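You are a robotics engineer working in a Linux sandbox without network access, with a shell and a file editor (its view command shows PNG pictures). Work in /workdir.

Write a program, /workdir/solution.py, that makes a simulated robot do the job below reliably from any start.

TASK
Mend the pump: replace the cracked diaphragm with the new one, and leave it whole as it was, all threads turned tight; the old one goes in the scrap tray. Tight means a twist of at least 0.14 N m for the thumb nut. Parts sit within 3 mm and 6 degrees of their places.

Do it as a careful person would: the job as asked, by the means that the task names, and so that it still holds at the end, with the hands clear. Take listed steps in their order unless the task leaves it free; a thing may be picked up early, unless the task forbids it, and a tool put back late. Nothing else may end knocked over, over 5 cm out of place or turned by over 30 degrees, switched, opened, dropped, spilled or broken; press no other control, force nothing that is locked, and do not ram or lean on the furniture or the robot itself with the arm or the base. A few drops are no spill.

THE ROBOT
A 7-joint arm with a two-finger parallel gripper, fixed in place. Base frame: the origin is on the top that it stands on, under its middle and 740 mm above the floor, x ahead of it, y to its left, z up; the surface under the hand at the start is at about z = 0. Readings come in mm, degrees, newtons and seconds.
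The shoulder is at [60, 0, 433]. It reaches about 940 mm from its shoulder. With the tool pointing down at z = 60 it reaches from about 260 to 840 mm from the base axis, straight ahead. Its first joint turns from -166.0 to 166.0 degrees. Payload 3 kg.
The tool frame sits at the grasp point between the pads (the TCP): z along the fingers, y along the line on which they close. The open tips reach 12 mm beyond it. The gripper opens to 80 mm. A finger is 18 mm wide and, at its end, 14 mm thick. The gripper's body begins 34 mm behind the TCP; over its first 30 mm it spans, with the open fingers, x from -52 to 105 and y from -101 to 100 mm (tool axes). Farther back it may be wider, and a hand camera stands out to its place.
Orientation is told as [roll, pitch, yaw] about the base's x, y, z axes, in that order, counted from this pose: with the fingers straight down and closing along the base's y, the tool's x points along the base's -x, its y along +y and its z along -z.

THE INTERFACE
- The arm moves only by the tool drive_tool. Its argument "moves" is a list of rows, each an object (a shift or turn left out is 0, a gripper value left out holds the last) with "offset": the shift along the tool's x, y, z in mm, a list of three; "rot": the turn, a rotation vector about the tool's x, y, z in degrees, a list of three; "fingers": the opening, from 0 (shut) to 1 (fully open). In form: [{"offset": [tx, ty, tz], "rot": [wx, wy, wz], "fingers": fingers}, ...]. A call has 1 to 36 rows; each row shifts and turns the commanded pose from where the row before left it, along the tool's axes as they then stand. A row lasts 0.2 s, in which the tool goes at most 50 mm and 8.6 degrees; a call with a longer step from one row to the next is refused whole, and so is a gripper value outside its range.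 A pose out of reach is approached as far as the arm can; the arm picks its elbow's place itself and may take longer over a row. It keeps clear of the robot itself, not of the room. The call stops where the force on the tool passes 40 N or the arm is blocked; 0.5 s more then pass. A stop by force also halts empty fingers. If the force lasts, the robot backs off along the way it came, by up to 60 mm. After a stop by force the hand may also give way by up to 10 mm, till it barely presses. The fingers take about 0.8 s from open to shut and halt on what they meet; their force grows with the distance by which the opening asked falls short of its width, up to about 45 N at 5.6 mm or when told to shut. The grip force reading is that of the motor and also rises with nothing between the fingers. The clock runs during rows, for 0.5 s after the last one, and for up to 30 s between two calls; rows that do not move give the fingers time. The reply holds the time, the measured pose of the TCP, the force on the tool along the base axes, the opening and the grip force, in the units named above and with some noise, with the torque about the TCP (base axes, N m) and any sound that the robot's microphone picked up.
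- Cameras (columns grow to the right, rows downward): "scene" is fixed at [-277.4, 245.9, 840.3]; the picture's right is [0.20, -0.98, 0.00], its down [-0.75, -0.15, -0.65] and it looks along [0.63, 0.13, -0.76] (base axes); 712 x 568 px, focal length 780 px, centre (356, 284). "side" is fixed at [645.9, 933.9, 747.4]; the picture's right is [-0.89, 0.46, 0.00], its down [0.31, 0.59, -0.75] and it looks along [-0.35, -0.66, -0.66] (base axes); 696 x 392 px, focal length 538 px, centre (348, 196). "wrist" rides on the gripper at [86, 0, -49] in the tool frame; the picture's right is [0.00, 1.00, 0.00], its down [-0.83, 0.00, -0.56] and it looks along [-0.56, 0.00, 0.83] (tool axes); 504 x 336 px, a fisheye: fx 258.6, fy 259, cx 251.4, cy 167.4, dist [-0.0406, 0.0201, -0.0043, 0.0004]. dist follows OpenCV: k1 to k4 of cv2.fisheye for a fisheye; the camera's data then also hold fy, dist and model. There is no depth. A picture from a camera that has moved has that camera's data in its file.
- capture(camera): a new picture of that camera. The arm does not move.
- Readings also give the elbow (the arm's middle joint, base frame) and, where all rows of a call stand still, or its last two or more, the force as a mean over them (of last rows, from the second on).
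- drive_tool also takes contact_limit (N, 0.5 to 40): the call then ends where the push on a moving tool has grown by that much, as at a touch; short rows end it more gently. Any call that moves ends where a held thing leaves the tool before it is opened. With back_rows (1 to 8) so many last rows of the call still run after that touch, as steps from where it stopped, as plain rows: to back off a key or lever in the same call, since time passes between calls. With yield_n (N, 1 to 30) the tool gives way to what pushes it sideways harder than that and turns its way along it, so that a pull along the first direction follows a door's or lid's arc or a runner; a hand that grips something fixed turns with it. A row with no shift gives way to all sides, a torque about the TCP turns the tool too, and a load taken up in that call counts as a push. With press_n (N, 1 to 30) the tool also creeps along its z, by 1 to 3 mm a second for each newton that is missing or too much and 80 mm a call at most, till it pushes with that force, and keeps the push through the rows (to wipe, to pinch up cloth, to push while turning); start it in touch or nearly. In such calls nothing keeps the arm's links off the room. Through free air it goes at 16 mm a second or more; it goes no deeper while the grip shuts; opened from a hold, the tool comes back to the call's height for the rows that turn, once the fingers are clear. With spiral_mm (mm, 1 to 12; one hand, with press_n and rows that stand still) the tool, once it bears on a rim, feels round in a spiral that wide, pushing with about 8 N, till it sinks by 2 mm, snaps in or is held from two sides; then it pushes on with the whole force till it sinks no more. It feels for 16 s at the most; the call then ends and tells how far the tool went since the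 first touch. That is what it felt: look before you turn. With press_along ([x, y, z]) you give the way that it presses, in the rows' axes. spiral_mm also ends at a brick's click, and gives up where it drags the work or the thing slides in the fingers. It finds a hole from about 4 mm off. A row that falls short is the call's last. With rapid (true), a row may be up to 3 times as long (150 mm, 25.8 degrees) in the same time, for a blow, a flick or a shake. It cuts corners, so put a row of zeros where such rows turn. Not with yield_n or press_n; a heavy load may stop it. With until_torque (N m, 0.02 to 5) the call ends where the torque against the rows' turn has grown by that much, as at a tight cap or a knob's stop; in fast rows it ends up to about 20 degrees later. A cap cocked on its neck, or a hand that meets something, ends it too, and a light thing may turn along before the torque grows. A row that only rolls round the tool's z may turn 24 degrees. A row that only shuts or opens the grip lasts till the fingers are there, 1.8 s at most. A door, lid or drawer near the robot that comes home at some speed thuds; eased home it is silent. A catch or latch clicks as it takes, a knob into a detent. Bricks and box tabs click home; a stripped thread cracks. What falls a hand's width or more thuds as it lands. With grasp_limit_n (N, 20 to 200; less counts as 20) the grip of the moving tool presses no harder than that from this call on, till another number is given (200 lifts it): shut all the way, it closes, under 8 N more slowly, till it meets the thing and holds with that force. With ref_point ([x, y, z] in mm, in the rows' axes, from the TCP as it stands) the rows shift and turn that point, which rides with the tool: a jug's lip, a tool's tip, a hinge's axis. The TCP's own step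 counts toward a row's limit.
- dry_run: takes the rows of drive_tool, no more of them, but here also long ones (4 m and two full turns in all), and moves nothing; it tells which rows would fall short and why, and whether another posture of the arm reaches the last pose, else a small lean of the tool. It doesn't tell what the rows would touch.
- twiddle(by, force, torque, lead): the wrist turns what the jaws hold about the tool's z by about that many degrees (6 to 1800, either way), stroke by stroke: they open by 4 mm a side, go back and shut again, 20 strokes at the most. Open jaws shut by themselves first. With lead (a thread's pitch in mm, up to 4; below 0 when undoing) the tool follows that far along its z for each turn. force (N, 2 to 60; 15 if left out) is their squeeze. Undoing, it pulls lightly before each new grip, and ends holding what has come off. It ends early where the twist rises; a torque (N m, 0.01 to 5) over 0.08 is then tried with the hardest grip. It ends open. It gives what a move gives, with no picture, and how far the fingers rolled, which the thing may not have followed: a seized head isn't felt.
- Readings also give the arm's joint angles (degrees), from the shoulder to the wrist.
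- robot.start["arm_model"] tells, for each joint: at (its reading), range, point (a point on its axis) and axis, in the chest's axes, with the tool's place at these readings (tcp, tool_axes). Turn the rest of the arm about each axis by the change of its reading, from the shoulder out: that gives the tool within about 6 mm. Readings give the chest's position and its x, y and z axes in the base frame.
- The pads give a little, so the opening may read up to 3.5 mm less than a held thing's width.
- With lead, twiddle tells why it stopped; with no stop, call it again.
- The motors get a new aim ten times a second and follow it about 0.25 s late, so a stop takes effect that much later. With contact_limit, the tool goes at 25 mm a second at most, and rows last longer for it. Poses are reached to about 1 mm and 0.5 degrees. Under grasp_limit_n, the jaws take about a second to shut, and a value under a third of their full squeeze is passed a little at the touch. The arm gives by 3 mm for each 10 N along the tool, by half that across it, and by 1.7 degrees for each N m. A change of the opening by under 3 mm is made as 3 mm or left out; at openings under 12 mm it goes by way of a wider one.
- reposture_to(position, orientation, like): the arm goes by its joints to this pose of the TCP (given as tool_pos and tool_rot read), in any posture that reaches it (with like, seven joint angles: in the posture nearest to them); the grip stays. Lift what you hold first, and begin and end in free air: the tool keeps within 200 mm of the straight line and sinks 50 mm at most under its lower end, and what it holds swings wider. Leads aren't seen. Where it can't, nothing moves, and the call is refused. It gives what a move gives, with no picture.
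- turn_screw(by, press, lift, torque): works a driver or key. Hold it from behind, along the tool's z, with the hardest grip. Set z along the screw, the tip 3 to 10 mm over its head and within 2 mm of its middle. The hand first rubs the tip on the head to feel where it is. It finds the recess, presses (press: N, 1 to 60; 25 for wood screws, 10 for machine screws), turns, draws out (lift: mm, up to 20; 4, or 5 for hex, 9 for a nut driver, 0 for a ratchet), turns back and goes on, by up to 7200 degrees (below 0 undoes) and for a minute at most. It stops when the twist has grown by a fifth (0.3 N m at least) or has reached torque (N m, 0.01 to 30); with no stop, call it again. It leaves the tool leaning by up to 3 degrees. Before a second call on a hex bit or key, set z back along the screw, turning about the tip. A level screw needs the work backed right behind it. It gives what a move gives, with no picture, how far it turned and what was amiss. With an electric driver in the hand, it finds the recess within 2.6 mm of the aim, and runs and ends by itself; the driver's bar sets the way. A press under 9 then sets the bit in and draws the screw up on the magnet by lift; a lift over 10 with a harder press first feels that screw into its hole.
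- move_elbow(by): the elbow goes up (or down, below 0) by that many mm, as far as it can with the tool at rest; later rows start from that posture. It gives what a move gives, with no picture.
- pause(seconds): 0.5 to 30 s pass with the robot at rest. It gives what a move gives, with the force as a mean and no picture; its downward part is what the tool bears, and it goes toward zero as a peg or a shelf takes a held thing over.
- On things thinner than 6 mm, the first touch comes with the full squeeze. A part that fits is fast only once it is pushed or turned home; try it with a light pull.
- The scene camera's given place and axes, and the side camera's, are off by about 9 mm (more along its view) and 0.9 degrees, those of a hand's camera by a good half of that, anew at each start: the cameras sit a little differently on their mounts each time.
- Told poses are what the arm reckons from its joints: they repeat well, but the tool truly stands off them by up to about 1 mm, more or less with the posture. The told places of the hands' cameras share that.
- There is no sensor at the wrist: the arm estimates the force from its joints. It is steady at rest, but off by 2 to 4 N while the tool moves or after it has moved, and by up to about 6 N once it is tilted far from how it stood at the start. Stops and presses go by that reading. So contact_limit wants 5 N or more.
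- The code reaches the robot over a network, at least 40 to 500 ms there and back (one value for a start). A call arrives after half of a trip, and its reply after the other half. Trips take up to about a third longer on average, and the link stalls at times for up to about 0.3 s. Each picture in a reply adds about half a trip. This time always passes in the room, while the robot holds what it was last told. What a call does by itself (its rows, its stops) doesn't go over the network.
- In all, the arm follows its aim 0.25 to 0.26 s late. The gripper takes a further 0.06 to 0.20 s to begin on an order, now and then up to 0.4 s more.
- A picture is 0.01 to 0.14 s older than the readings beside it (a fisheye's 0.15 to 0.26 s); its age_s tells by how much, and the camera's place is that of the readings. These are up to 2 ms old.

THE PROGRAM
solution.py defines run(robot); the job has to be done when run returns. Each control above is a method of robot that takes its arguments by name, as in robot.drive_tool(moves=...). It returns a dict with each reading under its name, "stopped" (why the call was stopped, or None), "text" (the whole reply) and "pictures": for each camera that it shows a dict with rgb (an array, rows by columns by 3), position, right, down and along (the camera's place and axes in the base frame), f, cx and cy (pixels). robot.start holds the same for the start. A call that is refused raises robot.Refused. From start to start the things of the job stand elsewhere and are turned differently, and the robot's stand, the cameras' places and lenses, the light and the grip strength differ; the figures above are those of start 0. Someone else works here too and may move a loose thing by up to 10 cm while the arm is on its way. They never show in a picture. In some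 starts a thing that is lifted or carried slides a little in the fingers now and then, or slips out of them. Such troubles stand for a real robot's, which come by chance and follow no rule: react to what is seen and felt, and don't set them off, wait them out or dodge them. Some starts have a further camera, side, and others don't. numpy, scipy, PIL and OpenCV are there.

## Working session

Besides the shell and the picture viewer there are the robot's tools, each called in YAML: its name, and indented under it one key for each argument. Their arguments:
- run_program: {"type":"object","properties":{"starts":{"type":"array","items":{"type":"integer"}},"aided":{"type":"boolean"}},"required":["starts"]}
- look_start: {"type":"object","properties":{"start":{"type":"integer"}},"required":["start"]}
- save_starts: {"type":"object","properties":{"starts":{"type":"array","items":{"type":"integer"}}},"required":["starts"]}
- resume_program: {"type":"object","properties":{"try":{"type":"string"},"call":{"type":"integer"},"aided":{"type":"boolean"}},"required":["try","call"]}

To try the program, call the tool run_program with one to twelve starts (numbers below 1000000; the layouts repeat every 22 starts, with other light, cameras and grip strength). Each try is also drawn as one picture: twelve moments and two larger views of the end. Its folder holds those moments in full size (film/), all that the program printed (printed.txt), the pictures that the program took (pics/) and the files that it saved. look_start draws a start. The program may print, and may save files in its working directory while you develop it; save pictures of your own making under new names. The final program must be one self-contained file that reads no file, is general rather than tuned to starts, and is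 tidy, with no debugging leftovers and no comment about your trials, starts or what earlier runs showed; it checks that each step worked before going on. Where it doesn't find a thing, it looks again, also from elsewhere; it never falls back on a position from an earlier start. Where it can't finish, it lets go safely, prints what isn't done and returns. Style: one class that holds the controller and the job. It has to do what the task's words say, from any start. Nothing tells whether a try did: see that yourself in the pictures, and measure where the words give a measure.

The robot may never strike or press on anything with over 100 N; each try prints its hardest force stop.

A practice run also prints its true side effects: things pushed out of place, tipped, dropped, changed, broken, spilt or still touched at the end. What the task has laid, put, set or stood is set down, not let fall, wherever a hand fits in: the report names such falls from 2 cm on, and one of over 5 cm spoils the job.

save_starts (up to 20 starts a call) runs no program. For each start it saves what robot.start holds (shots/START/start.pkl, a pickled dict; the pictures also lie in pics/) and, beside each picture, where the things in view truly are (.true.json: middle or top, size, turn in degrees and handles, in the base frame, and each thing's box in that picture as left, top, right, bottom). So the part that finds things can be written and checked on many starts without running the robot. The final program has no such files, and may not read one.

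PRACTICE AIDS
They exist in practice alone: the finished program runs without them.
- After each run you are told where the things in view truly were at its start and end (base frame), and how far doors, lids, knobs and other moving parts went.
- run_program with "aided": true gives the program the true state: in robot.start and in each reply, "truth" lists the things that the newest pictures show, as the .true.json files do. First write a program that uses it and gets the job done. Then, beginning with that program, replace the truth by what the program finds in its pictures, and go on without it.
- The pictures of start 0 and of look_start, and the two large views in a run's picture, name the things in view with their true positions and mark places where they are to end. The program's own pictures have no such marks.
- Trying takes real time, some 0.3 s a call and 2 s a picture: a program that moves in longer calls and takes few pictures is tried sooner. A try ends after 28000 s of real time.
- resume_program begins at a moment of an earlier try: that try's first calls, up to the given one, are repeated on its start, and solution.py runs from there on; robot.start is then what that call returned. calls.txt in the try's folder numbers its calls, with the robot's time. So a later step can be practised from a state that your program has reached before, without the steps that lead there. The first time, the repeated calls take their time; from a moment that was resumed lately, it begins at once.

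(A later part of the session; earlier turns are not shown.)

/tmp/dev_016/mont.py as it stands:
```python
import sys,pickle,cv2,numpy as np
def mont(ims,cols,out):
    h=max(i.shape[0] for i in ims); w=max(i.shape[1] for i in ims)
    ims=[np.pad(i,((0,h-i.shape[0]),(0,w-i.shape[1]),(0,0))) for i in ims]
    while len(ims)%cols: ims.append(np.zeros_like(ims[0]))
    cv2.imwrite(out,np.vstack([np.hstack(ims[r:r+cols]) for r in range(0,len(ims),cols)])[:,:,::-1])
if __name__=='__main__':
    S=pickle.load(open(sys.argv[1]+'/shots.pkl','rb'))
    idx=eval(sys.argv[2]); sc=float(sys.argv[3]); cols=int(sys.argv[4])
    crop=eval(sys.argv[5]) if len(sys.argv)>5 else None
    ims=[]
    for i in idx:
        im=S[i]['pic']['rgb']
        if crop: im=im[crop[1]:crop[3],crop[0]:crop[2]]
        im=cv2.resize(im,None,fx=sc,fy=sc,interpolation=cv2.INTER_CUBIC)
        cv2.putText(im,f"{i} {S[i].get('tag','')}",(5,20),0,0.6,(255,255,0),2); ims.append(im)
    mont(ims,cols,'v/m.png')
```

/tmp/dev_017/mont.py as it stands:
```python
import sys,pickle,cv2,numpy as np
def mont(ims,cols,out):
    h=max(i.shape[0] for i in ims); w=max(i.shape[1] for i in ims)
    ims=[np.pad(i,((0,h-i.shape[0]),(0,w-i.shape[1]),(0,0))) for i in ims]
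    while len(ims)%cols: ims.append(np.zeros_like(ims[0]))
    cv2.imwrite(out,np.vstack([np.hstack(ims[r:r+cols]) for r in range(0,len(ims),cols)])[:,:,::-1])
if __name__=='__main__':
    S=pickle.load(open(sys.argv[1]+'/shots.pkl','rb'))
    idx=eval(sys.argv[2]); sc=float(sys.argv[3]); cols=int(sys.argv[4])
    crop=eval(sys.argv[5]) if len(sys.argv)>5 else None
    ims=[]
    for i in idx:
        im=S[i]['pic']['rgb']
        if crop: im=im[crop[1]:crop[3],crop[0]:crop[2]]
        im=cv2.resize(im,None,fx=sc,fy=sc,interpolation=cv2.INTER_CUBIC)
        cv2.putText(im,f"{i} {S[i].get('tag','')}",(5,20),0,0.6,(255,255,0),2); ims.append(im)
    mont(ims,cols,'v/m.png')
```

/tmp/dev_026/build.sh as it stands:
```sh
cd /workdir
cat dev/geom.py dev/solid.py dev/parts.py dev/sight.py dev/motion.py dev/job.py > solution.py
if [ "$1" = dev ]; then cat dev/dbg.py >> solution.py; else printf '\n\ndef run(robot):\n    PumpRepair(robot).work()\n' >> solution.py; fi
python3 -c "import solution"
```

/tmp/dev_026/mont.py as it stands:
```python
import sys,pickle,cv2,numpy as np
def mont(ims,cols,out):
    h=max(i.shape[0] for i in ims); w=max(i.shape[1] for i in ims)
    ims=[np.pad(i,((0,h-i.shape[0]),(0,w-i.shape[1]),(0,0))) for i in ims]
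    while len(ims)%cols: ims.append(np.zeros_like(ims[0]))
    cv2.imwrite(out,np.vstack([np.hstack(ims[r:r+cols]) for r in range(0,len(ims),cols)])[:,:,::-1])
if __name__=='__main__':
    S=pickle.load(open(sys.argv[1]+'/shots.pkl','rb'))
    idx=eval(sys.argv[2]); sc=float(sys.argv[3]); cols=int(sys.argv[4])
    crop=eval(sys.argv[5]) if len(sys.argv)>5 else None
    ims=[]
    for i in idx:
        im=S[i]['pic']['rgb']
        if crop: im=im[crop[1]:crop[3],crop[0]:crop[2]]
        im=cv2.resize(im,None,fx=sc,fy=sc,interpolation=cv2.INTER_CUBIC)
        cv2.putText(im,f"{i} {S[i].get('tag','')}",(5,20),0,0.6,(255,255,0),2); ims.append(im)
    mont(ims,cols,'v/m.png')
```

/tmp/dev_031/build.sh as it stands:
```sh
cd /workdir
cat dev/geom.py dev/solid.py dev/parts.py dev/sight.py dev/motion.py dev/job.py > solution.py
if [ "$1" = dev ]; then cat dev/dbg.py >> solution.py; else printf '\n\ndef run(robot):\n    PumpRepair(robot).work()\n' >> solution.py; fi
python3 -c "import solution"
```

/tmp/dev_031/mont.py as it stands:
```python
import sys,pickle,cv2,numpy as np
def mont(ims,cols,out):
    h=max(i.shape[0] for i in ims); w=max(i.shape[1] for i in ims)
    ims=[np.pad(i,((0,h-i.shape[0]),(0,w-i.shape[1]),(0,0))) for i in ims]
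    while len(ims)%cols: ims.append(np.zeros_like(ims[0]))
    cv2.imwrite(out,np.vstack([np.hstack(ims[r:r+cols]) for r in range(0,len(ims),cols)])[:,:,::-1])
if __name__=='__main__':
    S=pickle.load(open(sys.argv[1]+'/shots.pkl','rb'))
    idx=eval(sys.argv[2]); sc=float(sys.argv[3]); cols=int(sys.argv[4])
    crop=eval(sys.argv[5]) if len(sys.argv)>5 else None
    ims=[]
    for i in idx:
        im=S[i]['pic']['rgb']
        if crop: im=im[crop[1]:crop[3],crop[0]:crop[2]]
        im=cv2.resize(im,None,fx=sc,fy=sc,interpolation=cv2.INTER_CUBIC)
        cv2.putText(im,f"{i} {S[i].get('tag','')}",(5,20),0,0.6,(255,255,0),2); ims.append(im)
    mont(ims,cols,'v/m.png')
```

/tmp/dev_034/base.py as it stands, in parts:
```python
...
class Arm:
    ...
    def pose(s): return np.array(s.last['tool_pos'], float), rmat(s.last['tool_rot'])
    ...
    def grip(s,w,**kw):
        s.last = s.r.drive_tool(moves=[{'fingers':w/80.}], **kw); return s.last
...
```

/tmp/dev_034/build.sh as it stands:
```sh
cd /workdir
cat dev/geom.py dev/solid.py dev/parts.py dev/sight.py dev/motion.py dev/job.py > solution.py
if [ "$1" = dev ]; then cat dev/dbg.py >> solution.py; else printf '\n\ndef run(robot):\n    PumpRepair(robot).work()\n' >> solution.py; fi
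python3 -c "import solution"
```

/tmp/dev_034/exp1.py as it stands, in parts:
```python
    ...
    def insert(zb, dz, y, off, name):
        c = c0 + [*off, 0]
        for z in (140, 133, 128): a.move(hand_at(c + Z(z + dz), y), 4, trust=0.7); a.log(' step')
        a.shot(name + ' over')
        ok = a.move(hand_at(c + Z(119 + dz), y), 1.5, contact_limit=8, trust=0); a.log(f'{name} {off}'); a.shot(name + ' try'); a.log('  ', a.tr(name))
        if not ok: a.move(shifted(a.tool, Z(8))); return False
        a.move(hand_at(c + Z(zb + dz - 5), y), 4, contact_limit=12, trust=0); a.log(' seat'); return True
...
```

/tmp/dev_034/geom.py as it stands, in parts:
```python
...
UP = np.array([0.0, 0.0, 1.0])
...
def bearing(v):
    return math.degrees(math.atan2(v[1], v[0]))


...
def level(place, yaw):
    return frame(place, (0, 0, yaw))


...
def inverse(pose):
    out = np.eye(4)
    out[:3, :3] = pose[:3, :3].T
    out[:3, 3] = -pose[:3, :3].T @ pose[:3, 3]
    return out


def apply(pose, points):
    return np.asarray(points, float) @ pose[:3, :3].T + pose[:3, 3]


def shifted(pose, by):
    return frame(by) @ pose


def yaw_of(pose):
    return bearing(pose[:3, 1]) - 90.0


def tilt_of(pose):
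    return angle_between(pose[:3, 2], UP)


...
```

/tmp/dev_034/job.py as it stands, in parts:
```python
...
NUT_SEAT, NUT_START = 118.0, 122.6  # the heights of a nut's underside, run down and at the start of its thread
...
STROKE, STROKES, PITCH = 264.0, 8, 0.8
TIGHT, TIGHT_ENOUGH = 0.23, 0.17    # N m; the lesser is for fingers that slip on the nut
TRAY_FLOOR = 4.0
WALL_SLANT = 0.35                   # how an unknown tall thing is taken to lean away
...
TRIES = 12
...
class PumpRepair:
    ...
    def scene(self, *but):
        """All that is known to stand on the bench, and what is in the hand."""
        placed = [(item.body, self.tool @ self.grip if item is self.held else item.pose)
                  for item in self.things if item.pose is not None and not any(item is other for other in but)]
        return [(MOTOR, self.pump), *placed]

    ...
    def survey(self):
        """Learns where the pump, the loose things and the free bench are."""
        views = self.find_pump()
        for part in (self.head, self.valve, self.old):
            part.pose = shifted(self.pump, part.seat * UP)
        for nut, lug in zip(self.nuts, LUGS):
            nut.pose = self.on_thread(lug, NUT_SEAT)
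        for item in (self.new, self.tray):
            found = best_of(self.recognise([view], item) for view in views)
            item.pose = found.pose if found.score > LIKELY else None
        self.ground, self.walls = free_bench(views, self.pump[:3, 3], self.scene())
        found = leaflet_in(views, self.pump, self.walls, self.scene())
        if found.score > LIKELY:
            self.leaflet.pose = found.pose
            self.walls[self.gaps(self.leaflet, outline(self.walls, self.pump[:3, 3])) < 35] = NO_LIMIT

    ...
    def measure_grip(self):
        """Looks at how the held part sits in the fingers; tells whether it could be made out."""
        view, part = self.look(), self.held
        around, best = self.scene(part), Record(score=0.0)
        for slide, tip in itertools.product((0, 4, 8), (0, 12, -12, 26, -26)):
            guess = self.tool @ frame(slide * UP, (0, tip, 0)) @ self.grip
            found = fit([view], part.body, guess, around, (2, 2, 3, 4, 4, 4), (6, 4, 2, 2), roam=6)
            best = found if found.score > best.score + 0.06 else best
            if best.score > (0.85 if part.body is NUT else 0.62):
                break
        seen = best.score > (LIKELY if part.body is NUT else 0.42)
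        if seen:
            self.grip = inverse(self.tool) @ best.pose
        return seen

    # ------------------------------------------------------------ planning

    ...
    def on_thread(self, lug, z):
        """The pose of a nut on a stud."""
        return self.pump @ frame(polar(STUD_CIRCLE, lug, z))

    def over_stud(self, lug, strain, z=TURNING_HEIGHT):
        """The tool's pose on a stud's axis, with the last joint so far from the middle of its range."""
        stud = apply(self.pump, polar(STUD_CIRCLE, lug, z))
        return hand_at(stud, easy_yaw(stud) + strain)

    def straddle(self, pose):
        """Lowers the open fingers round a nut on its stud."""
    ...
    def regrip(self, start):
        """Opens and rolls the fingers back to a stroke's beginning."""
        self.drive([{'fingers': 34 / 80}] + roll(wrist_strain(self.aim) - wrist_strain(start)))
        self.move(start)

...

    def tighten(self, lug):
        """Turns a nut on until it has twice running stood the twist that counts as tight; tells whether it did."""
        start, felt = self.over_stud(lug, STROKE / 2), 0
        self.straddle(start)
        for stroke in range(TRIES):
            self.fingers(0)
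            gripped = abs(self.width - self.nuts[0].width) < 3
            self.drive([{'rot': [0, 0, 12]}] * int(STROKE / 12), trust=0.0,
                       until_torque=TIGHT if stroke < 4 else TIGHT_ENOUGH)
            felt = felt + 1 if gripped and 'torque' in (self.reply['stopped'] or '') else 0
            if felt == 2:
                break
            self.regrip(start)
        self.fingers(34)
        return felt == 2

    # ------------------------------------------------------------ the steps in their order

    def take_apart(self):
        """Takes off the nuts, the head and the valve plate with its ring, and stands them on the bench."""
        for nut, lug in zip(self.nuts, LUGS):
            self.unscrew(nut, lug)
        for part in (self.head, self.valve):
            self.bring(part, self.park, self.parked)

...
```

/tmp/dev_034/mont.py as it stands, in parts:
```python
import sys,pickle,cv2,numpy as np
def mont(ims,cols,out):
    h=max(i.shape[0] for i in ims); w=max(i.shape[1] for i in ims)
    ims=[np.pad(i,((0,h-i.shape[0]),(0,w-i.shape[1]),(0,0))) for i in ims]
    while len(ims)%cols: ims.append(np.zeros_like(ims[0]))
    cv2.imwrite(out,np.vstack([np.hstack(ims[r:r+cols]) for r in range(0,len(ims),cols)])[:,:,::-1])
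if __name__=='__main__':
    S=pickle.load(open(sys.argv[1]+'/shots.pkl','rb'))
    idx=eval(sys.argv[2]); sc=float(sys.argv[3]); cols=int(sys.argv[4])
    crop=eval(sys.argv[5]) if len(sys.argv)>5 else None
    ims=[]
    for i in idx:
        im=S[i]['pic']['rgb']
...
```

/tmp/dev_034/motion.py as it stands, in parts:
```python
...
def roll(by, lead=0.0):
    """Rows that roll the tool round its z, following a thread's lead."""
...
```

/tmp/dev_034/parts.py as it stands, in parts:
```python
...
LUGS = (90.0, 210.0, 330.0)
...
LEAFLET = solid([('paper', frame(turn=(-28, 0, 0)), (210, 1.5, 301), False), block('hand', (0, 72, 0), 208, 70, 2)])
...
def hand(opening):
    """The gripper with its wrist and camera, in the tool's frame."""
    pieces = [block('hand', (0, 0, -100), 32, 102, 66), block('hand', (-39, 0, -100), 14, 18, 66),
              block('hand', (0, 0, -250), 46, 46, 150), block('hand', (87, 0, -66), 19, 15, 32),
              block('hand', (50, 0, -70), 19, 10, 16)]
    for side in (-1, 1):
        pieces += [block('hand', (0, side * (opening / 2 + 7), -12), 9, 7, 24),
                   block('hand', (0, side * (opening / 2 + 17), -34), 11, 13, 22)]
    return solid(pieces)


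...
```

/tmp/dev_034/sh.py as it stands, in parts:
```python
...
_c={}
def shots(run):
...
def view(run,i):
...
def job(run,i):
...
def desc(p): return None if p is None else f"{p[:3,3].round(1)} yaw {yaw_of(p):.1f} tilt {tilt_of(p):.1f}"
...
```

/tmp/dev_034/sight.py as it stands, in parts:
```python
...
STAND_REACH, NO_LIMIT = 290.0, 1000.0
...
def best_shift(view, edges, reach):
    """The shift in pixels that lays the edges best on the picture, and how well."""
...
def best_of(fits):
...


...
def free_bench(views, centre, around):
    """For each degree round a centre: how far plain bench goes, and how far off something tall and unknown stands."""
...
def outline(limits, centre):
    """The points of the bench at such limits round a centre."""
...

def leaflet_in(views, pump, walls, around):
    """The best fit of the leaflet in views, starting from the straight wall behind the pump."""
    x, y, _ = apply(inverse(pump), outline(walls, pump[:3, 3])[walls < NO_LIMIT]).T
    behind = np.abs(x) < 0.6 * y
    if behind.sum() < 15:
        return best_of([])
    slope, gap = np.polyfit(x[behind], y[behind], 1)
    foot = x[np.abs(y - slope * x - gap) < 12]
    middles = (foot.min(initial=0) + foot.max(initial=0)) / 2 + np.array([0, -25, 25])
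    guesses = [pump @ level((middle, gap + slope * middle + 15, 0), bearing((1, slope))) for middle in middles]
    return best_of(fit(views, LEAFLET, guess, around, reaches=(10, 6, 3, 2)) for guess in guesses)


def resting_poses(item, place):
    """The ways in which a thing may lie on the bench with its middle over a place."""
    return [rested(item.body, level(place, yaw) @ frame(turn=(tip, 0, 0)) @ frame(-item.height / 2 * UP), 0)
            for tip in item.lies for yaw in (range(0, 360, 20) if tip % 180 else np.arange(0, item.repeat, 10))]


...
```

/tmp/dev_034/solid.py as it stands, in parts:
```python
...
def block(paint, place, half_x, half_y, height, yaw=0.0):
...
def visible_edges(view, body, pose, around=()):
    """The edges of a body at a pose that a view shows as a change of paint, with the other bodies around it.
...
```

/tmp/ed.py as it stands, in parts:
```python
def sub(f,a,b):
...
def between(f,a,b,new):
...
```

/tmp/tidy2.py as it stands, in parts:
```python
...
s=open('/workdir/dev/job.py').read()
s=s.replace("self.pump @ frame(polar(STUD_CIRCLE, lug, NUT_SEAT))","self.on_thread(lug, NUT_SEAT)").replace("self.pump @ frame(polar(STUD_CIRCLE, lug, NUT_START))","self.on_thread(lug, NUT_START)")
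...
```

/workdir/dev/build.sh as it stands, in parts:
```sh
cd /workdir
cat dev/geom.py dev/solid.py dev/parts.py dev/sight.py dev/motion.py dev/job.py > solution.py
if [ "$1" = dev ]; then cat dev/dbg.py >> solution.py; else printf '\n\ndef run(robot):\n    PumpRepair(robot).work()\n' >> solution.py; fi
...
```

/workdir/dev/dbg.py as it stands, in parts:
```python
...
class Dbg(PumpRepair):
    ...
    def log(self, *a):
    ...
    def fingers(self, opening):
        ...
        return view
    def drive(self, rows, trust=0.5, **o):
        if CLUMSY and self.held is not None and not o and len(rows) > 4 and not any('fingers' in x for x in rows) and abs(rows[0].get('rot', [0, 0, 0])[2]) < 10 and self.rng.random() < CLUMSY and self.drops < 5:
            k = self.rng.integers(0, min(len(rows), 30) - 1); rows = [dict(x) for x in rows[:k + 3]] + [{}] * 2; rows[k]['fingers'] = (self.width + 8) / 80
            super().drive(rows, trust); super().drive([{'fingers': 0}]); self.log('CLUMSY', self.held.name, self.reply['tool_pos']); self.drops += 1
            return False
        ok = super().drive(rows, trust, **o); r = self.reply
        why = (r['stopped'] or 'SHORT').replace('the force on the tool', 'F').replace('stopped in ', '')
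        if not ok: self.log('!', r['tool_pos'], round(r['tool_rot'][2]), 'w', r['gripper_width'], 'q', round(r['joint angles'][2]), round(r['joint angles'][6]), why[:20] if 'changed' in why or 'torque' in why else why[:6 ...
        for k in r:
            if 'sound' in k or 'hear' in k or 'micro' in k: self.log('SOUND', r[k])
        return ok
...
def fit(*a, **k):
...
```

```bash
cd /workdir && cat > /tmp/t60.py <<'E'
import sys; sys.path.insert(0,'/workdir/dev')
from sh import *
for run in ('026_start12','026_start32','034_start89','034_start91'):
    j=job(run,7); vs=[view(run,i) for i in range(3)]
    for v in vs:
        v.pose=v.pose@inverse(v.s['mount'])@j.mount
    j.leaflet.pose=None
    for part in (j.head,j.valve,j.old): part.pose=shifted(j.pump,part.seat*UP)
    for nut,lug in zip(j.nuts,LUGS): nut.pose=j.on_thread(lug,NUT_SEAT)
    g,w=free_bench(vs,j.pump[:3,3],j.scene())
    x,y,_=apply(inverse(j.pump),outline(w,j.pump[:3,3])[w<NO_LIMIT]).T
    behind=np.abs(x)<0.6*y
    f=leaflet_in(vs,j.pump,w,j.scene())
    print(run,desc(j.pump),behind.sum(),f.score,desc(None if f.pose is None else inverse(j.pump)@f.pose))
    print(np.c_[x,y][behind][::4].round().tolist())
    for t in shots(run)[0]['truth'] or []:
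        if 'leaf' in t['name'] or 'card' in t['name'] or 'sheet' in t['name']: print(t)
E
sh dev/build.sh dev; python3 /tmp/t60.py
```

```text
026_start12 [398.9 378.1   0. ] yaw -135.1 tilt 0.0 42 0.7915581704354883 [-136.3  139.3    0. ] yaw -16.1 tilt 0.0
[[50.0, 84.0], [43.0, 86.0], [36.0, 85.0], [30.0, 87.0], [24.0, 89.0], [17.0, 90.0], [11.0, 91.0], [5.0, 92.0], [-2.0, 94.0], [-8.0, 92.0], [-57.0, 103.0]]
{'name': 'leaflet', 'centre': [641.0, 293.0, 133.0], 'size': [420.0, 193.0, 265.0], 'yaw': -151.0, 'tilt': 0, 'foot_top_z': [0.0, 265.0]}
026_start32 [470.5 307.    0. ] yaw -135.2 tilt 0.0 62 0.46165262356884096 [  6.7 148.1   0. ] yaw -2.0 tilt 0.0
[[79.0, 132.0], [68.0, 134.0], [54.0, 129.0], [44.0, 131.0], [34.0, 130.0], [25.0, 130.0], [15.0, 129.0], [6.0, 130.0], [-3.0, 130.0], [-12.0, 131.0], [-21.0, 132.0], [-31.0, 132.0], [-41.0, 132.0], [-51.0, 132.0], [-62.0, 132.0], [-72.0, 129.0]]
{'name': 'leaflet', 'centre': [558.0, 59.0, 133.0], 'size': [420.0, 193.0, 265.0], 'yaw': -137.0, 'tilt': 0, 'foot_top_z': [0.0, 265.0]}
034_start89 [237.7 399.9   0. ] yaw 44.8 tilt 0.0 34 0.43088299490131027 [56.4 98.4  0. ] yaw -0.9 tilt 0.0
[[5.0, 94.0], [-2.0, 92.0], [-9.0, 94.0], [-15.0, 93.0], [-22.0, 93.0], [-30.0, 96.0], [-37.0, 95.0], [-43.0, 92.0], [-56.0, 99.0]]
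{'name': 'leaflet', 'centre': [89.0, 525.0, 133.0], 'size': [420.0, 193.0, 265.0], 'yaw': 44.0, 'tilt': 0, 'foot_top_z': [0.0, 265.0]}
034_start91 [471.6 307.1   0. ] yaw -135.1 tilt 0.0 62 0.9700687152490992 [-56.9 192.1   0. ] yaw -8.0 tilt 0.0
[[90.0, 151.0], [78.0, 153.0], [65.0, 155.0], [54.0, 159.0], [42.0, 158.0], [31.0, 161.0], [20.0, 163.0], [8.0, 166.0], [-3.0, 168.0], [-15.0, 169.0], [-27.0, 172.0], [-40.0, 173.0], [-53.0, 174.0], [-68.0, 175.0], [-83.0, 178.0], [-100.0, 180.0]]
{'name': 'leaflet', 'centre': [704.0, 138.0, 133.0], 'size': [420.0, 193.0, 265.0], 'yaw': -143.0, 'tilt': 0, 'foot_top_z': [0.0, 265.0]}
```

```bash
cd /workdir && cat > /tmp/t61.py <<'E'
import sys,glob,os,time; sys.path.insert(0,'/workdir/dev')
from sh import *
import sh
def leaf2(views, pump, walls, around):
    x, y, _ = apply(inverse(pump), outline(walls, pump[:3, 3])[walls < NO_LIMIT]).T
    behind = np.abs(x) < 0.6 * y
    if behind.sum() < 15:
        return best_of([])
    slope, gap = np.polyfit(x[behind], y[behind], 1)
    guesses = [pump @ level((middle, gap + slope * middle + back, 0), bearing((1, slope))+turn) for middle in range(-200,201,20) for back in (2,18) for turn in (-4,0,4)]
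    ranked=[]
    for g in guesses:
        m=0
        for v in views:
            e=visible_edges(v,LEAFLET,g,around); m+=best_shift(v,e,6)[1]*len(e.pixel)**0.4
        ranked.append(m)
    return best_of(fit(views, LEAFLET, guesses[k], around, reaches=(10, 6, 3, 2)) for k in np.argsort(ranked)[-4:])
runs=sys.argv[1:] or [os.path.basename(r) for p in ('026','027','032','034') for r in sorted(glob.glob(f'runs/{p}_*'))]
for run in runs:
    j=job(run,7); vs=[view(run,i) for i in range(3)]
    for v in vs:
        v.pose=v.pose@inverse(v.s['mount'])@j.mount
    j.leaflet.pose=None
    for part in (j.head,j.valve,j.old): part.pose=shifted(j.pump,part.seat*UP)
    for nut,lug in zip(j.nuts,LUGS): nut.pose=j.on_thread(lug,NUT_SEAT)
    g,w=free_bench(vs,j.pump[:3,3],j.scene())
    t0=time.time(); f=leaflet_in(vs,j.pump,w,j.scene()); t1=time.time(); f2=leaf2(vs,j.pump,w,j.scene()); t2=time.time()
    T=[t for t in shots(run)[0]['truth'] or [] if 'leaf' in t['name']]
    c=lambda f: None if f.pose is None else (apply(f.pose,(0,70,0))[:2]-T[0]['centre'][:2]).round() if T else apply(f.pose,(0,70,0))[:2].round()
    print(run,f'{f.score:.2f}',c(f),f'{f2.score:.2f}',c(f2),f'{t1-t0:.1f} {t2-t1:.1f}',flush=True)
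    sh._c.clear()
E
python3 /tmp/t61.py 026_start12 026_start32 034_start89 034_start91
```

```text
026_start12 0.79 [-13.  21.] 0.79 [-13.  21.] 0.4 3.1
026_start32 0.46 [60. 87.] 0.74 [-16.  17.] 0.3 3.2
034_start89 0.43 [71. 35.] 0.73 [ 15. -15.] 0.4 3.4
034_start91 0.97 [-14.  17.] 0.97 [-14.  17.] 0.3 3.0
```

```bash
cd /workdir && time python3 /tmp/t61.py
```

```text
026_start12 0.79 [-13.  21.] 0.79 [-13.  21.] 0.4 3.1
026_start15 0.99 [-19.  12.] 0.99 [-19.  12.] 0.4 2.9
026_start17 0.92 [-17.  15.] 0.92 [-17.  15.] 0.4 3.3
026_start19 0.95 [  2. -23.] 0.95 [  2. -23.] 0.4 2.6
026_start21 0.97 [101. 628.] 0.97 [101. 628.] 0.3 2.7
026_start25 0.93 [-16.  17.] 0.93 [-16.  17.] 0.3 2.3
026_start27 0.87 [ -1. -23.] 0.87 [ -1. -23.] 0.3 2.9
026_start28 0.97 [  2. -23.] 0.97 [  2. -23.] 0.3 2.7
026_start31 0.98 [  1. -22.] 0.97 [  1. -22.] 0.3 2.8
026_start32 0.46 [60. 87.] 0.74 [-16.  17.] 0.3 2.8
026_start40 0.91 [ 19. -14.] 0.91 [ 19. -14.] 0.3 3.1
027_start44 0.81 [-17.  16.] 0.81 [-17.  16.] 0.3 3.0
027_start45 0.54 [ 15. -18.] 0.54 [ 15. -18.] 0.4 3.4
027_start46 0.91 [-16.  15.] 0.91 [-16.  15.] 0.4 2.9
027_start48 0.94 [ 19. -15.] 0.94 [ 19. -15.] 0.4 3.0
027_start50 0.94 [  5. -22.] 0.94 [  5. -22.] 0.3 2.9
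027_start52 0.93 [-16.  15.] 0.93 [-16.  15.] 0.4 3.2
027_start54 0.54 [21. 54.] 0.81 [-18.  18.] 0.3 3.1
027_start56 0.77 [-12.  20.] 0.78 [-12.  20.] 0.4 2.9
027_start58 0.98 [-15.  17.] 0.98 [-15.  17.] 0.3 3.0
027_start60 0.88 [  1. -22.] 0.88 [  1. -22.] 0.3 2.7
027_start63 0.89 [  1. -22.] 0.89 [  1. -22.] 0.3 3.0
027_start65 0.48 [ 22. 559.] 0.97 [ 99. 626.] 0.3 3.1
032_start66 0.76 [-15.  16.] 0.76 [-15.  16.] 0.3 3.3
032_start67 0.00 None 0.00 None 0.0 0.0
032_start68 0.82 [-17.  16.] 0.82 [-17.  16.] 0.3 2.7
032_start70 0.89 [ 19. -14.] 0.89 [ 19. -14.] 0.3 2.9
032_start73 0.88 [-19.  11.] 0.88 [-19.  11.] 0.4 3.3
032_start74 0.97 [-17.  12.] 0.97 [-17.  12.] 0.3 2.6
032_start77 0.95 [-21.  11.] 0.95 [-21.  11.] 0.3 2.8
032_start79 0.84 [218. 668.] 0.84 [218. 668.] 0.3 2.7
032_start80 0.97 [-14.  18.] 0.97 [-14.  18.] 0.3 2.8
032_start82 0.88 [ -0. -22.] 0.88 [ -0. -22.] 0.3 2.8
032_start86 0.68 [21.  3.] 0.68 [21.  3.] 0.3 2.4
034_start83 0.94 [-17.  15.] 0.94 [-17.  15.] 0.3 2.9
034_start84 0.96 [ 18. -13.] 0.96 [ 18. -13.] 0.3 2.8
034_start85 0.96 [  3. -23.] 0.96 [  3. -23.] 0.3 2.6
034_start88 0.90 [-15.  18.] 0.90 [-15.  18.] 0.3 2.9
034_start89 0.43 [71. 35.] 0.73 [ 15. -15.] 0.3 3.0
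034_start91 0.97 [-14.  17.] 0.97 [-14.  17.] 0.3 3.0
034_start93 0.82 [ -3. -23.] 0.82 [ -3. -23.] 0.3 2.9
034_start94 0.96 [  4. -23.] 0.96 [  4. -23.] 0.3 2.7
034_start95 0.95 [-22.  10.] 0.95 [-22.  10.] 0.3 2.8
034_start97 0.98 [  4. -23.] 0.98 [  4. -23.] 0.4 2.6
034_start98 0.54 [23. 54.] 0.82 [-16.  18.] 0.3 3.1
034_start99 0.93 [-21.  11.] 0.93 [-21.  11.] 0.3 2.8
real	3m0.994s
user	3m1.504s
sys	0m10.440s
```

```bash
cd /workdir && cat > /tmp/t62.py <<'E'
import sys; sys.path.insert(0,'/workdir/dev')
from sh import *
ims=[]
for run in ('032_start67','027_start45','034_start89'):
    j=job(run,7); vs=[view(run,i) for i in range(3)]
    print(run,'in run',desc(None if j.leaflet.pose is None else inverse(j.pump)@j.leaflet.pose))
    for v in vs:
        v.pose=v.pose@inverse(v.s['mount'])@j.mount
    j.leaflet.pose=None
    for part in (j.head,j.valve,j.old): part.pose=shifted(j.pump,part.seat*UP)
    for nut,lug in zip(j.nuts,LUGS): nut.pose=j.on_thread(lug,NUT_SEAT)
    g,w=free_bench(vs,j.pump[:3,3],j.scene())
    k=(np.arange(40,141,5)+round(yaw_of(j.pump)))%360
    print(g[k],w[k],sep='\n')
    print(desc(j.pump),desc(j.new.pose),desc(j.tray.pose))
    ims+=[v.rgb for v in vs]
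mont(ims,3,'/workdir/v/m.png')
E
python3 /tmp/t62.py
```

```text
032_start67 in run [-21.8 102.2   0. ] yaw -2.0 tilt 0.0
[128. 124. 112. 104.  98.  94.  92.  96.  94.  94.  94.  94.  94.  96.  92.  94.  98. 104. 116. 124. 132.]
[ 128.  124.  112.  104.  102. 1000. 1000. 1000. 1000. 1000. 1000. 1000. 1000. 1000. 1000. 1000. 1000. 1000.  124.  124.  132.]
[237.6 398.9   0. ] yaw 45.1 tilt 0.0 [337.4 347.6   0. ] yaw 58.6 tilt 0.0 [413.8 649.9   0. ] yaw 48.3 tilt 0.0
027_start45 in run [-16.9  98.7   0. ] yaw -0.9 tilt 0.0
[132. 124. 116. 108.  98.  96.  94.  96.  94.  94.  92.  92.  92.  92.  92.  94.  98. 104. 116. 118. 128.]
[ 132.  124.  116.  108.   98.  102. 1000. 1000. 1000. 1000. 1000. 1000. 1000. 1000.   92.   94.   98.  104.  116.  118.  128.]
[236.6 399.    0. ] yaw 45.3 tilt 0.0 [338.1 348.2   0. ] yaw 58.7 tilt 0.0 [412.4 652.8  -0. ] yaw 48.3 tilt 0.0
034_start89 in run None
[128. 124. 116. 104. 100.  94.  92.  96.  94.  94.  94.  94.  94.  96.  98. 100. 110. 116. 116. 124. 132.]
[ 128.  124.  120. 1000. 1000. 1000. 1000. 1000. 1000. 1000.   94.   94.   94.   96.  102.  102.  114.  116.  116.  124.  132.]
[237.7 399.9   0. ] yaw 44.8 tilt 0.0 [337.7 348.6   0. ] yaw 58.2 tilt 0.0 [415.8 650.8   0. ] yaw 48.9 tilt 0.0
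```

View /workdir/v/m.png

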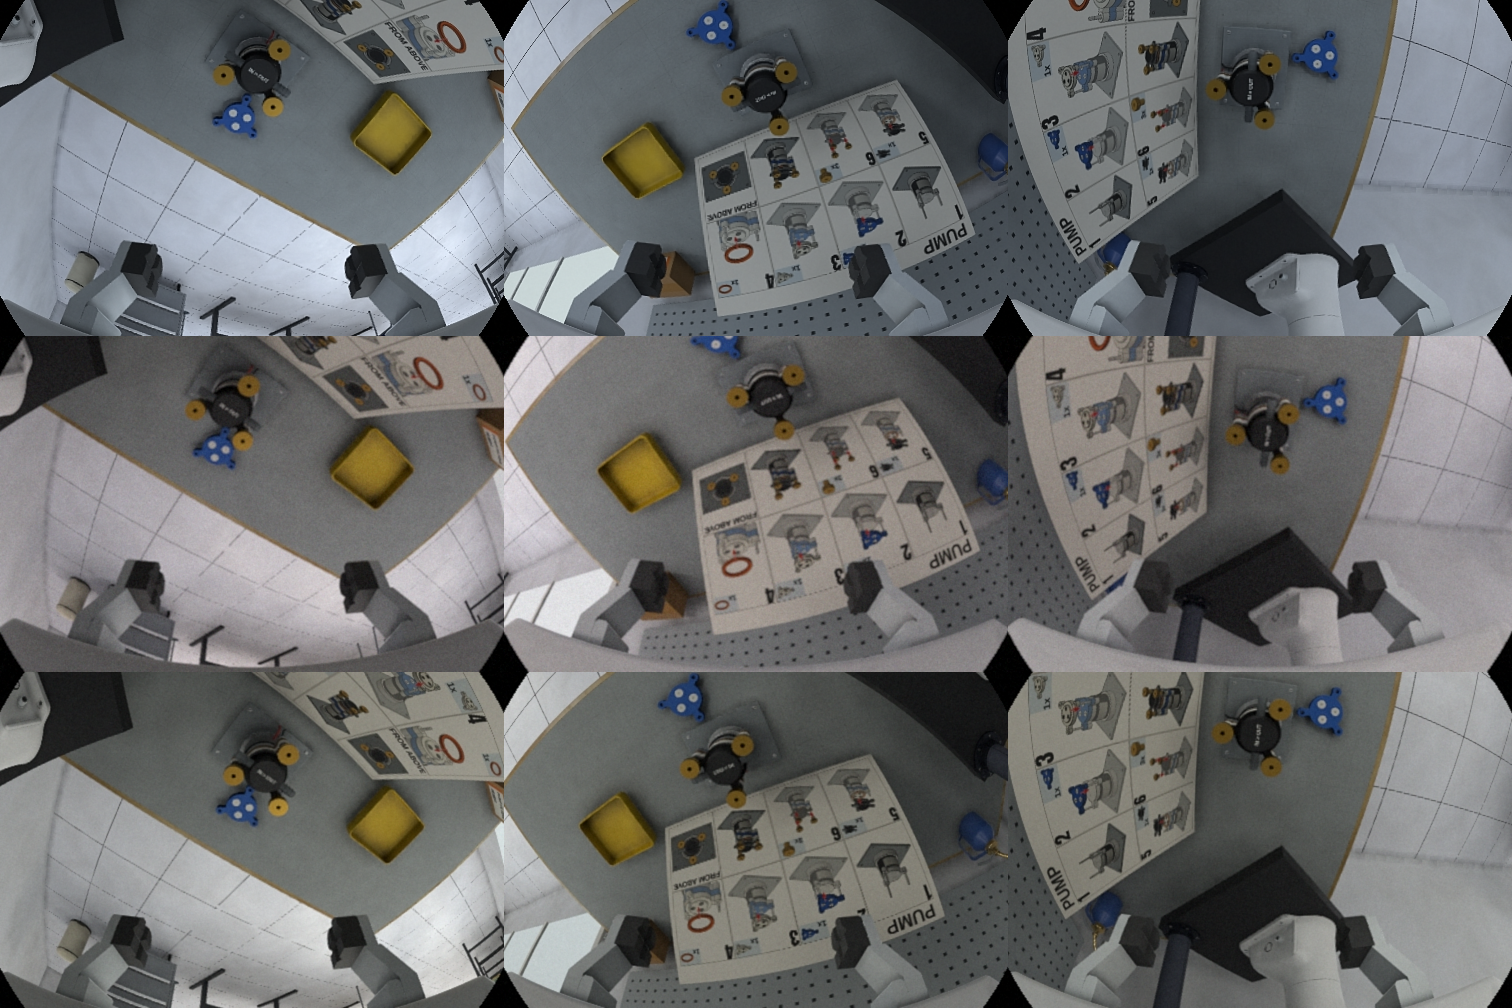

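```bash
cd /workdir && cat > /tmp/e1.py <<'E'
import sys; sys.path.insert(0,'/tmp')
from ed import *
between('sight.py','def leaflet_in(','def resting_poses','''def leaflet_in(views, pump, ground, around):
    """The best fit of the leaflet in views, starting from the line at which the free bench ends behind the pump."""
    x, y, _ = apply(inverse(pump), outline(ground, pump[:3, 3])).T
    behind = np.abs(x) < 0.6 * y
    slope, gap = siegelslopes(y[behind], x[behind])
    guesses = [pump @ level((middle, gap + slope * middle + back, 0), bearing((1, slope)) + turn)
               for middle, back, turn in itertools.product(range(-200, 201, 20), (2, 18), (-4, 0, 4))]

    def merit(pose):
        outlines = [(view, visible_edges(view, LEAFLET, pose, around)) for view in views]
        return sum(best_shift(view, edges, 6)[1] * len(edges.pixel) ** 0.4 for view, edges in outlines)

    return best_of(fit(views, LEAFLET, pose, around, reaches=(10, 6, 3, 2)) for pose in sorted(guesses, key=merit)[-4:])


''')
sub('job.py','leaflet_in(views, self.pump, self.walls, self.scene())','leaflet_in(views, self.pump, self.ground, self.scene())')
E
python3 /tmp/e1.py; sed -n 1,40p dev/geom.py; python3 -c "import scipy; print(scipy.__version__)"
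```

```text
"""Mends a diaphragm pump: thumb nuts, head and valve plate off, the diaphragm swapped, all built up and made tight.

Things are found by fitting simple solids to the edges in the cameras' pictures. Each handling step is checked by
sight or by feel and is done over if it failed. Lengths are in mm, angles in degrees, poses 4 x 4 in the base frame.
"""
import contextlib
import functools
import itertools
import math
import re
from types import SimpleNamespace as Record

import cv2
import numpy as np
from scipy import ndimage
from scipy.optimize import least_squares
from scipy.spatial.distance import cdist
from scipy.spatial.transform import Rotation

# ---------------------------------------------------------------- poses

UP = np.array([0.0, 0.0, 1.0])
FINGERS_DOWN = np.diag([-1.0, 1.0, -1.0])


def wrap(angle, period=360.0):
    return (angle + period / 2) % period - period / 2


def polar(radius, angle, z=0.0):
    return np.array([radius * math.cos(math.radians(angle)), radius * math.sin(math.radians(angle)), z])


def bearing(v):
    return math.degrees(math.atan2(v[1], v[0]))


def unit(v):
    return v / np.maximum(np.linalg.norm(v, axis=-1, keepdims=True), 1e-9)

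1.16.1
```

```bash
cd /workdir && cat > /tmp/e2.py <<'E'
import sys; sys.path.insert(0,'/tmp')
from ed import *
sub('geom.py','from scipy.spatial.transform import Rotation\n','from scipy.spatial.transform import Rotation\nfrom scipy.stats import siegelslopes\n')
between('job.py','    def tighten(self, lug):','    # ------------------------------------------------------------ the steps','''    def stands_firm(self):
        """Grips a nut and turns it on in steps; tells whether it stood a tight nut's twist as the fingers skidded.

        The twist is read at rest, where it is steady. Skidding shows in the opening, as the knurls pass the pads.
        """
        self.fingers(0)
        twists, widths = [], []
        for row in roll(STROKE):
            self.drive([row, {}, {}], trust=0.0)
            twists.append(self.reply['wrist_torque'][2])
            widths.append(self.width)
        self.felt = twists, widths
        return abs(np.median(widths) - self.nuts[0].width) < 3 and np.ptp(widths) > KNURL and np.ptp(twists) > TIGHT

    def tighten(self, lug):
        """Turns a nut on until it has stood firm for two strokes running; tells whether it has."""
        start, firm = self.over_stud(lug, STROKE / 2), 0
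        self.straddle(start)
        for _ in range(TRIES):
            firm = firm + 1 if self.stands_firm() else 0
            if firm == 2:
                break
            self.regrip(start)
        self.fingers(34)
        return firm == 2

''')
sub('job.py',"TIGHT, TIGHT_ENOUGH = 0.23, 0.17    # N m; the lesser is for fingers that slip on the nut\n","TIGHT = 0.24                        # N m: the twist asked for, and the doubt in its reading\nKNURL = 0.25                        # the least that the opening wavers as the fingers skid round a nut\n")
sub('job.py',"""            self.grip = inverse(self.tool) @ best.pose
        return seen""","""            self.grip = inverse(self.tool) @ best.pose
            if part is self.ring and tilt_of(self.grip) > 165:
                self.grip[2, 3] = max(self.grip[2, 3], part.grip)
        return seen""")
sub('dbg.py',"    def drive(self, rows, trust=0.5, **o):","""    def stands_firm(self):
        def yaw():
            T = [t for t in self.robot.capture(camera='wrist').get('truth') or [] if 'nut' in t['name']]
            t = min(T, key=lambda t: math.dist(t['centre'][:2], self.tool[:2, 3]), default=None)
            return t and (round(t['yaw']), t['centre'][2])
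        a = yaw(); r = super().stands_firm()
        self.log('FIRM', r, a, yaw(), self.reply['grip_force'], *self.felt); return r
    def drive(self, rows, trust=0.5, **o):""")
E
python3 /tmp/e2.py; sh dev/build.sh dev; sed -i 's/f=leaflet_in(vs,j.pump,w,j.scene()); t1=time.time(); f2=leaf2(vs,j.pump,w,j.scene())/f=leaflet_in(vs,j.pump,g,j.scene()); t1=time.time(); f2=f/' /tmp/t61.py; python3 /tmp/t61.py | awk '{print $1,$2,$3,$4,$5}'; grep -n "ring" runs/034_start83/log.txt | head -5;  grep -n "measure_grip" runs/034_start83/log.txt | tail -12
```

```text
026_start12 0.79 [-13. 21.] 0.79
026_start15 0.99 [-19. 12.] 0.99
026_start17 0.92 [-17. 15.] 0.92
026_start19 0.95 [ 2. -23.]
026_start21 0.97 [101. 628.] 0.97
026_start25 0.93 [-16. 17.] 0.93
026_start27 0.87 [ -1. -23.]
026_start28 0.97 [ 2. -23.]
026_start31 0.97 [ 1. -22.]
026_start32 0.74 [-16. 17.] 0.74
026_start40 0.91 [ 19. -14.]
027_start44 0.81 [-17. 16.] 0.81
027_start45 0.54 [ 15. -18.]
027_start46 0.91 [-16. 15.] 0.91
027_start48 0.94 [ 19. -15.]
027_start50 0.94 [ 5. -22.]
027_start52 0.93 [-16. 15.] 0.93
027_start54 0.81 [-18. 18.] 0.81
027_start56 0.78 [-12. 20.] 0.78
027_start58 0.98 [-15. 17.] 0.98
027_start60 0.88 [ 1. -22.]
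027_start63 0.89 [ 1. -22.]
027_start65 0.97 [ 99. 626.]
032_start66 0.76 [-15. 16.] 0.76
032_start67 0.74 [ 13. -18.]
032_start68 0.82 [-17. 16.] 0.82
032_start70 0.89 [ 19. -14.]
032_start73 0.87 [-19. 11.] 0.87
032_start74 0.97 [-17. 12.] 0.97
032_start77 0.95 [-21. 11.] 0.95
032_start79 0.84 [218. 668.] 0.84
032_start80 0.97 [-14. 18.] 0.97
032_start82 0.88 [ -0. -22.]
032_start86 0.68 [21. 3.] 0.68
034_start83 0.94 [-17. 15.] 0.94
034_start84 0.96 [ 18. -13.]
034_start85 0.96 [ 3. -23.]
034_start88 0.90 [-15. 18.] 0.90
034_start89 0.73 [ 15. -15.]
034_start91 0.97 [-14. 17.] 0.97
034_start93 0.82 [ -3. -23.]
034_start94 0.96 [ 4. -23.]
034_start95 0.95 [-22. 10.] 0.95
034_start97 0.98 [ 4. -23.]
034_start98 0.82 [-16. 18.] 0.82
034_start99 0.93 [-21. 11.] 0.93
11:91  bring thumb  
22:177  bring thumb  
31:261  bring thumb  
38:277 bring pump  
48:308 bring valve  
224:876   measure_grip= True #128 (-0.9,-23.6,11.6 y30.4 t0.2v) w6.3
225:880   measure_grip= True #129 (0.5,-23.5,11.1 y30.4 t0.1v) w6.3
227:880    measure_grip= True #130 (0.7,-23.6,11.1 y30.4 t0.1v) w6.3
229:885     measure_grip= True #132 (-0.7,-23.7,11.1 y30.4 t0.2v) w6.5
235:906   measure_grip= True #135 (-0.5,22.8,10.7 y29.9 t1.2v) w6.5
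236:909   measure_grip= True #136 (0.1,23.5,11.3 y29.9 t1.1v) w6.5
238:909    measure_grip= True #137 (0.1,23.4,11.3 y29.9 t1.1v) w6.5
240:914     measure_grip= True #139 (-0.2,22.8,10.7 y29.9 t1.2v) w6.3
246:935   measure_grip= True #142 (-0.9,22.5,10.5 y29.9 t0.8v) w6.1
247:938   measure_grip= True #143 (-0.5,22.9,11.0 y29.9 t0.7v) w6.1
249:938    measure_grip= True #144 (-0.5,22.8,11.0 y29.8 t0.7v) w6.1
252:938   measure_grip= True #145 (-0.6,22.8,11.1 y29.8 t0.5v) w6.1
```

```bash
cd /workdir && python3 - <<'E'
import cv2,glob,numpy as np,sys
sys.path.insert(0,'dev')
from mont import mont
ims=[]
for f in ['start0/pics/000_scene.png','start0/pics/000_side.png']:
    im=cv2.imread(f)[:,:,::-1]; print(im.shape); ims.append(cv2.resize(im,None,fx=1.2,fy=1.2))
mont(ims,2,'v/m.png')
E
grep -n -B12 -A8 "blocked" runs/034_start98/log.txt | cut -c1-170 | head -60
```

```text
(568, 712, 3)
(392, 696, 3)
155-809   dropped= True 
156-809  start_nut= False 
157-817  recognise= #88#89 thumb 0.82(353.5,478.0,12.3 y-125.0 t90.0) 
158-822  recognise= #90#91 thumb 0.81(353.5,476.8,12.3 y-125.3 t90.0) 
159-822  locate= thumb #90#91 (353.5,476.8,12.3 y-125.3 t90.0)
160-822  pick thumb #90#91
161-822   best_grip= thumb (333.5,490.9,16.3 y-215.3 t135.0) 37 
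162-835  start_nut 330
163-835   park
164-835    measure_grip= True #93 (13.3,-0.2,20.4 y-90.2 t132.9) w23.8
165-841    set_down (563.2,447.4,26.1 y86.5 t29.1v) 0
166-843     measure_grip= True #95 (13.6,-0.0,19.7 y-90.2 t134.4) w23.8
167:844     ! [564.0, 448.0, 47.3] 87 w 23.8 q 33 -43 row 3: the arm was blocked (hand on something outside); the 
168:846     ! [564.6, 448.5, 47.0] 87 w 23.8 q 33 -43 row 3: the arm was blocked (hand on something outside); the 
169-846    set_down= False 
170:847    ! [562.7, 451.7, 50.4] 87 w 23.8 q 35 -34 row 1: the arm was blocked (hand on something outside); the 
171-851    set_down (320.3,242.0,25.5 y42.9 t29.6v) 0
172-853     measure_grip= True #97 (13.1,0.5,20.1 y-90.2 t134.0) w23.8
173-856     ! [320.6, 242.3, 26.2] 43 w 23.8 q 45 95 row 7: F changed by 
174-860  start_nut= False 
175-864  recognise= #98#99 thumb 0.97(318.9,240.7,0.0 y-216.1 t0.0) 
176-864  locate= thumb #98#99 (318.9,240.7,0.0 y-227.1 t0.0)
177-864  pick thumb #98#99
178-864   best_grip= thumb (318.9,240.7,26.0 y90.0 t0.0v) 36 
```

View /workdir/v/m.png

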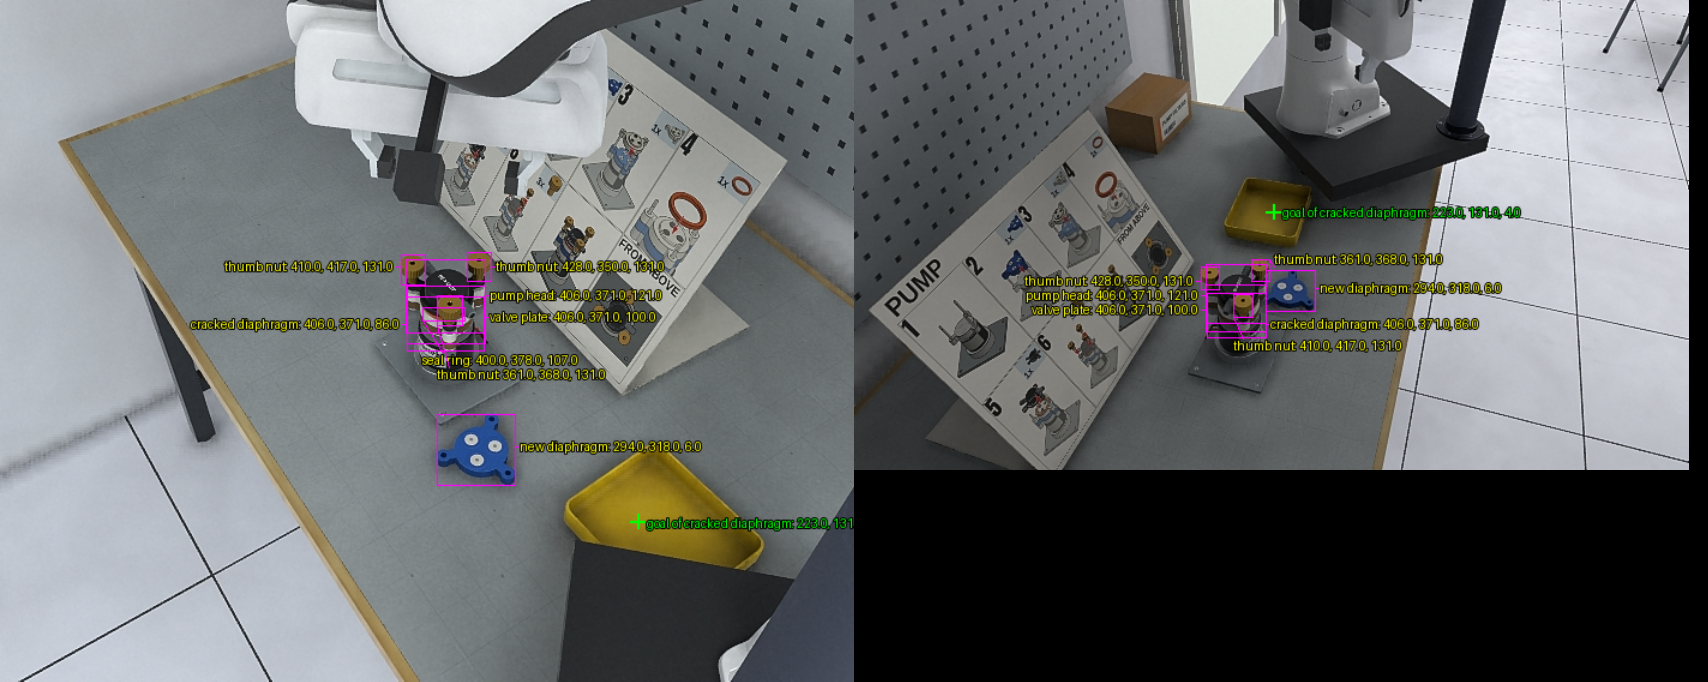

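```bash
cd /workdir && cat > /tmp/e3.py <<'E'
import sys; sys.path.insert(0,'/tmp')
from ed import *
sub('parts.py',"""              block('hand', (0, 0, -250), 46, 46, 150), block('hand', (87, 0, -66), 19, 15, 32),
              block('hand', (50, 0, -70), 19, 10, 16)]""","""              block('hand', (0, 0, -250), 46, 46, 150), block('hand', (16, 16, -160), 46, 46, 60),
              block('hand', (87, 0, -66), 19, 15, 32), block('hand', (50, 0, -70), 19, 10, 16)]""")
E
python3 /tmp/e3.py; sh dev/build.sh dev
```

```text
(no output)
```

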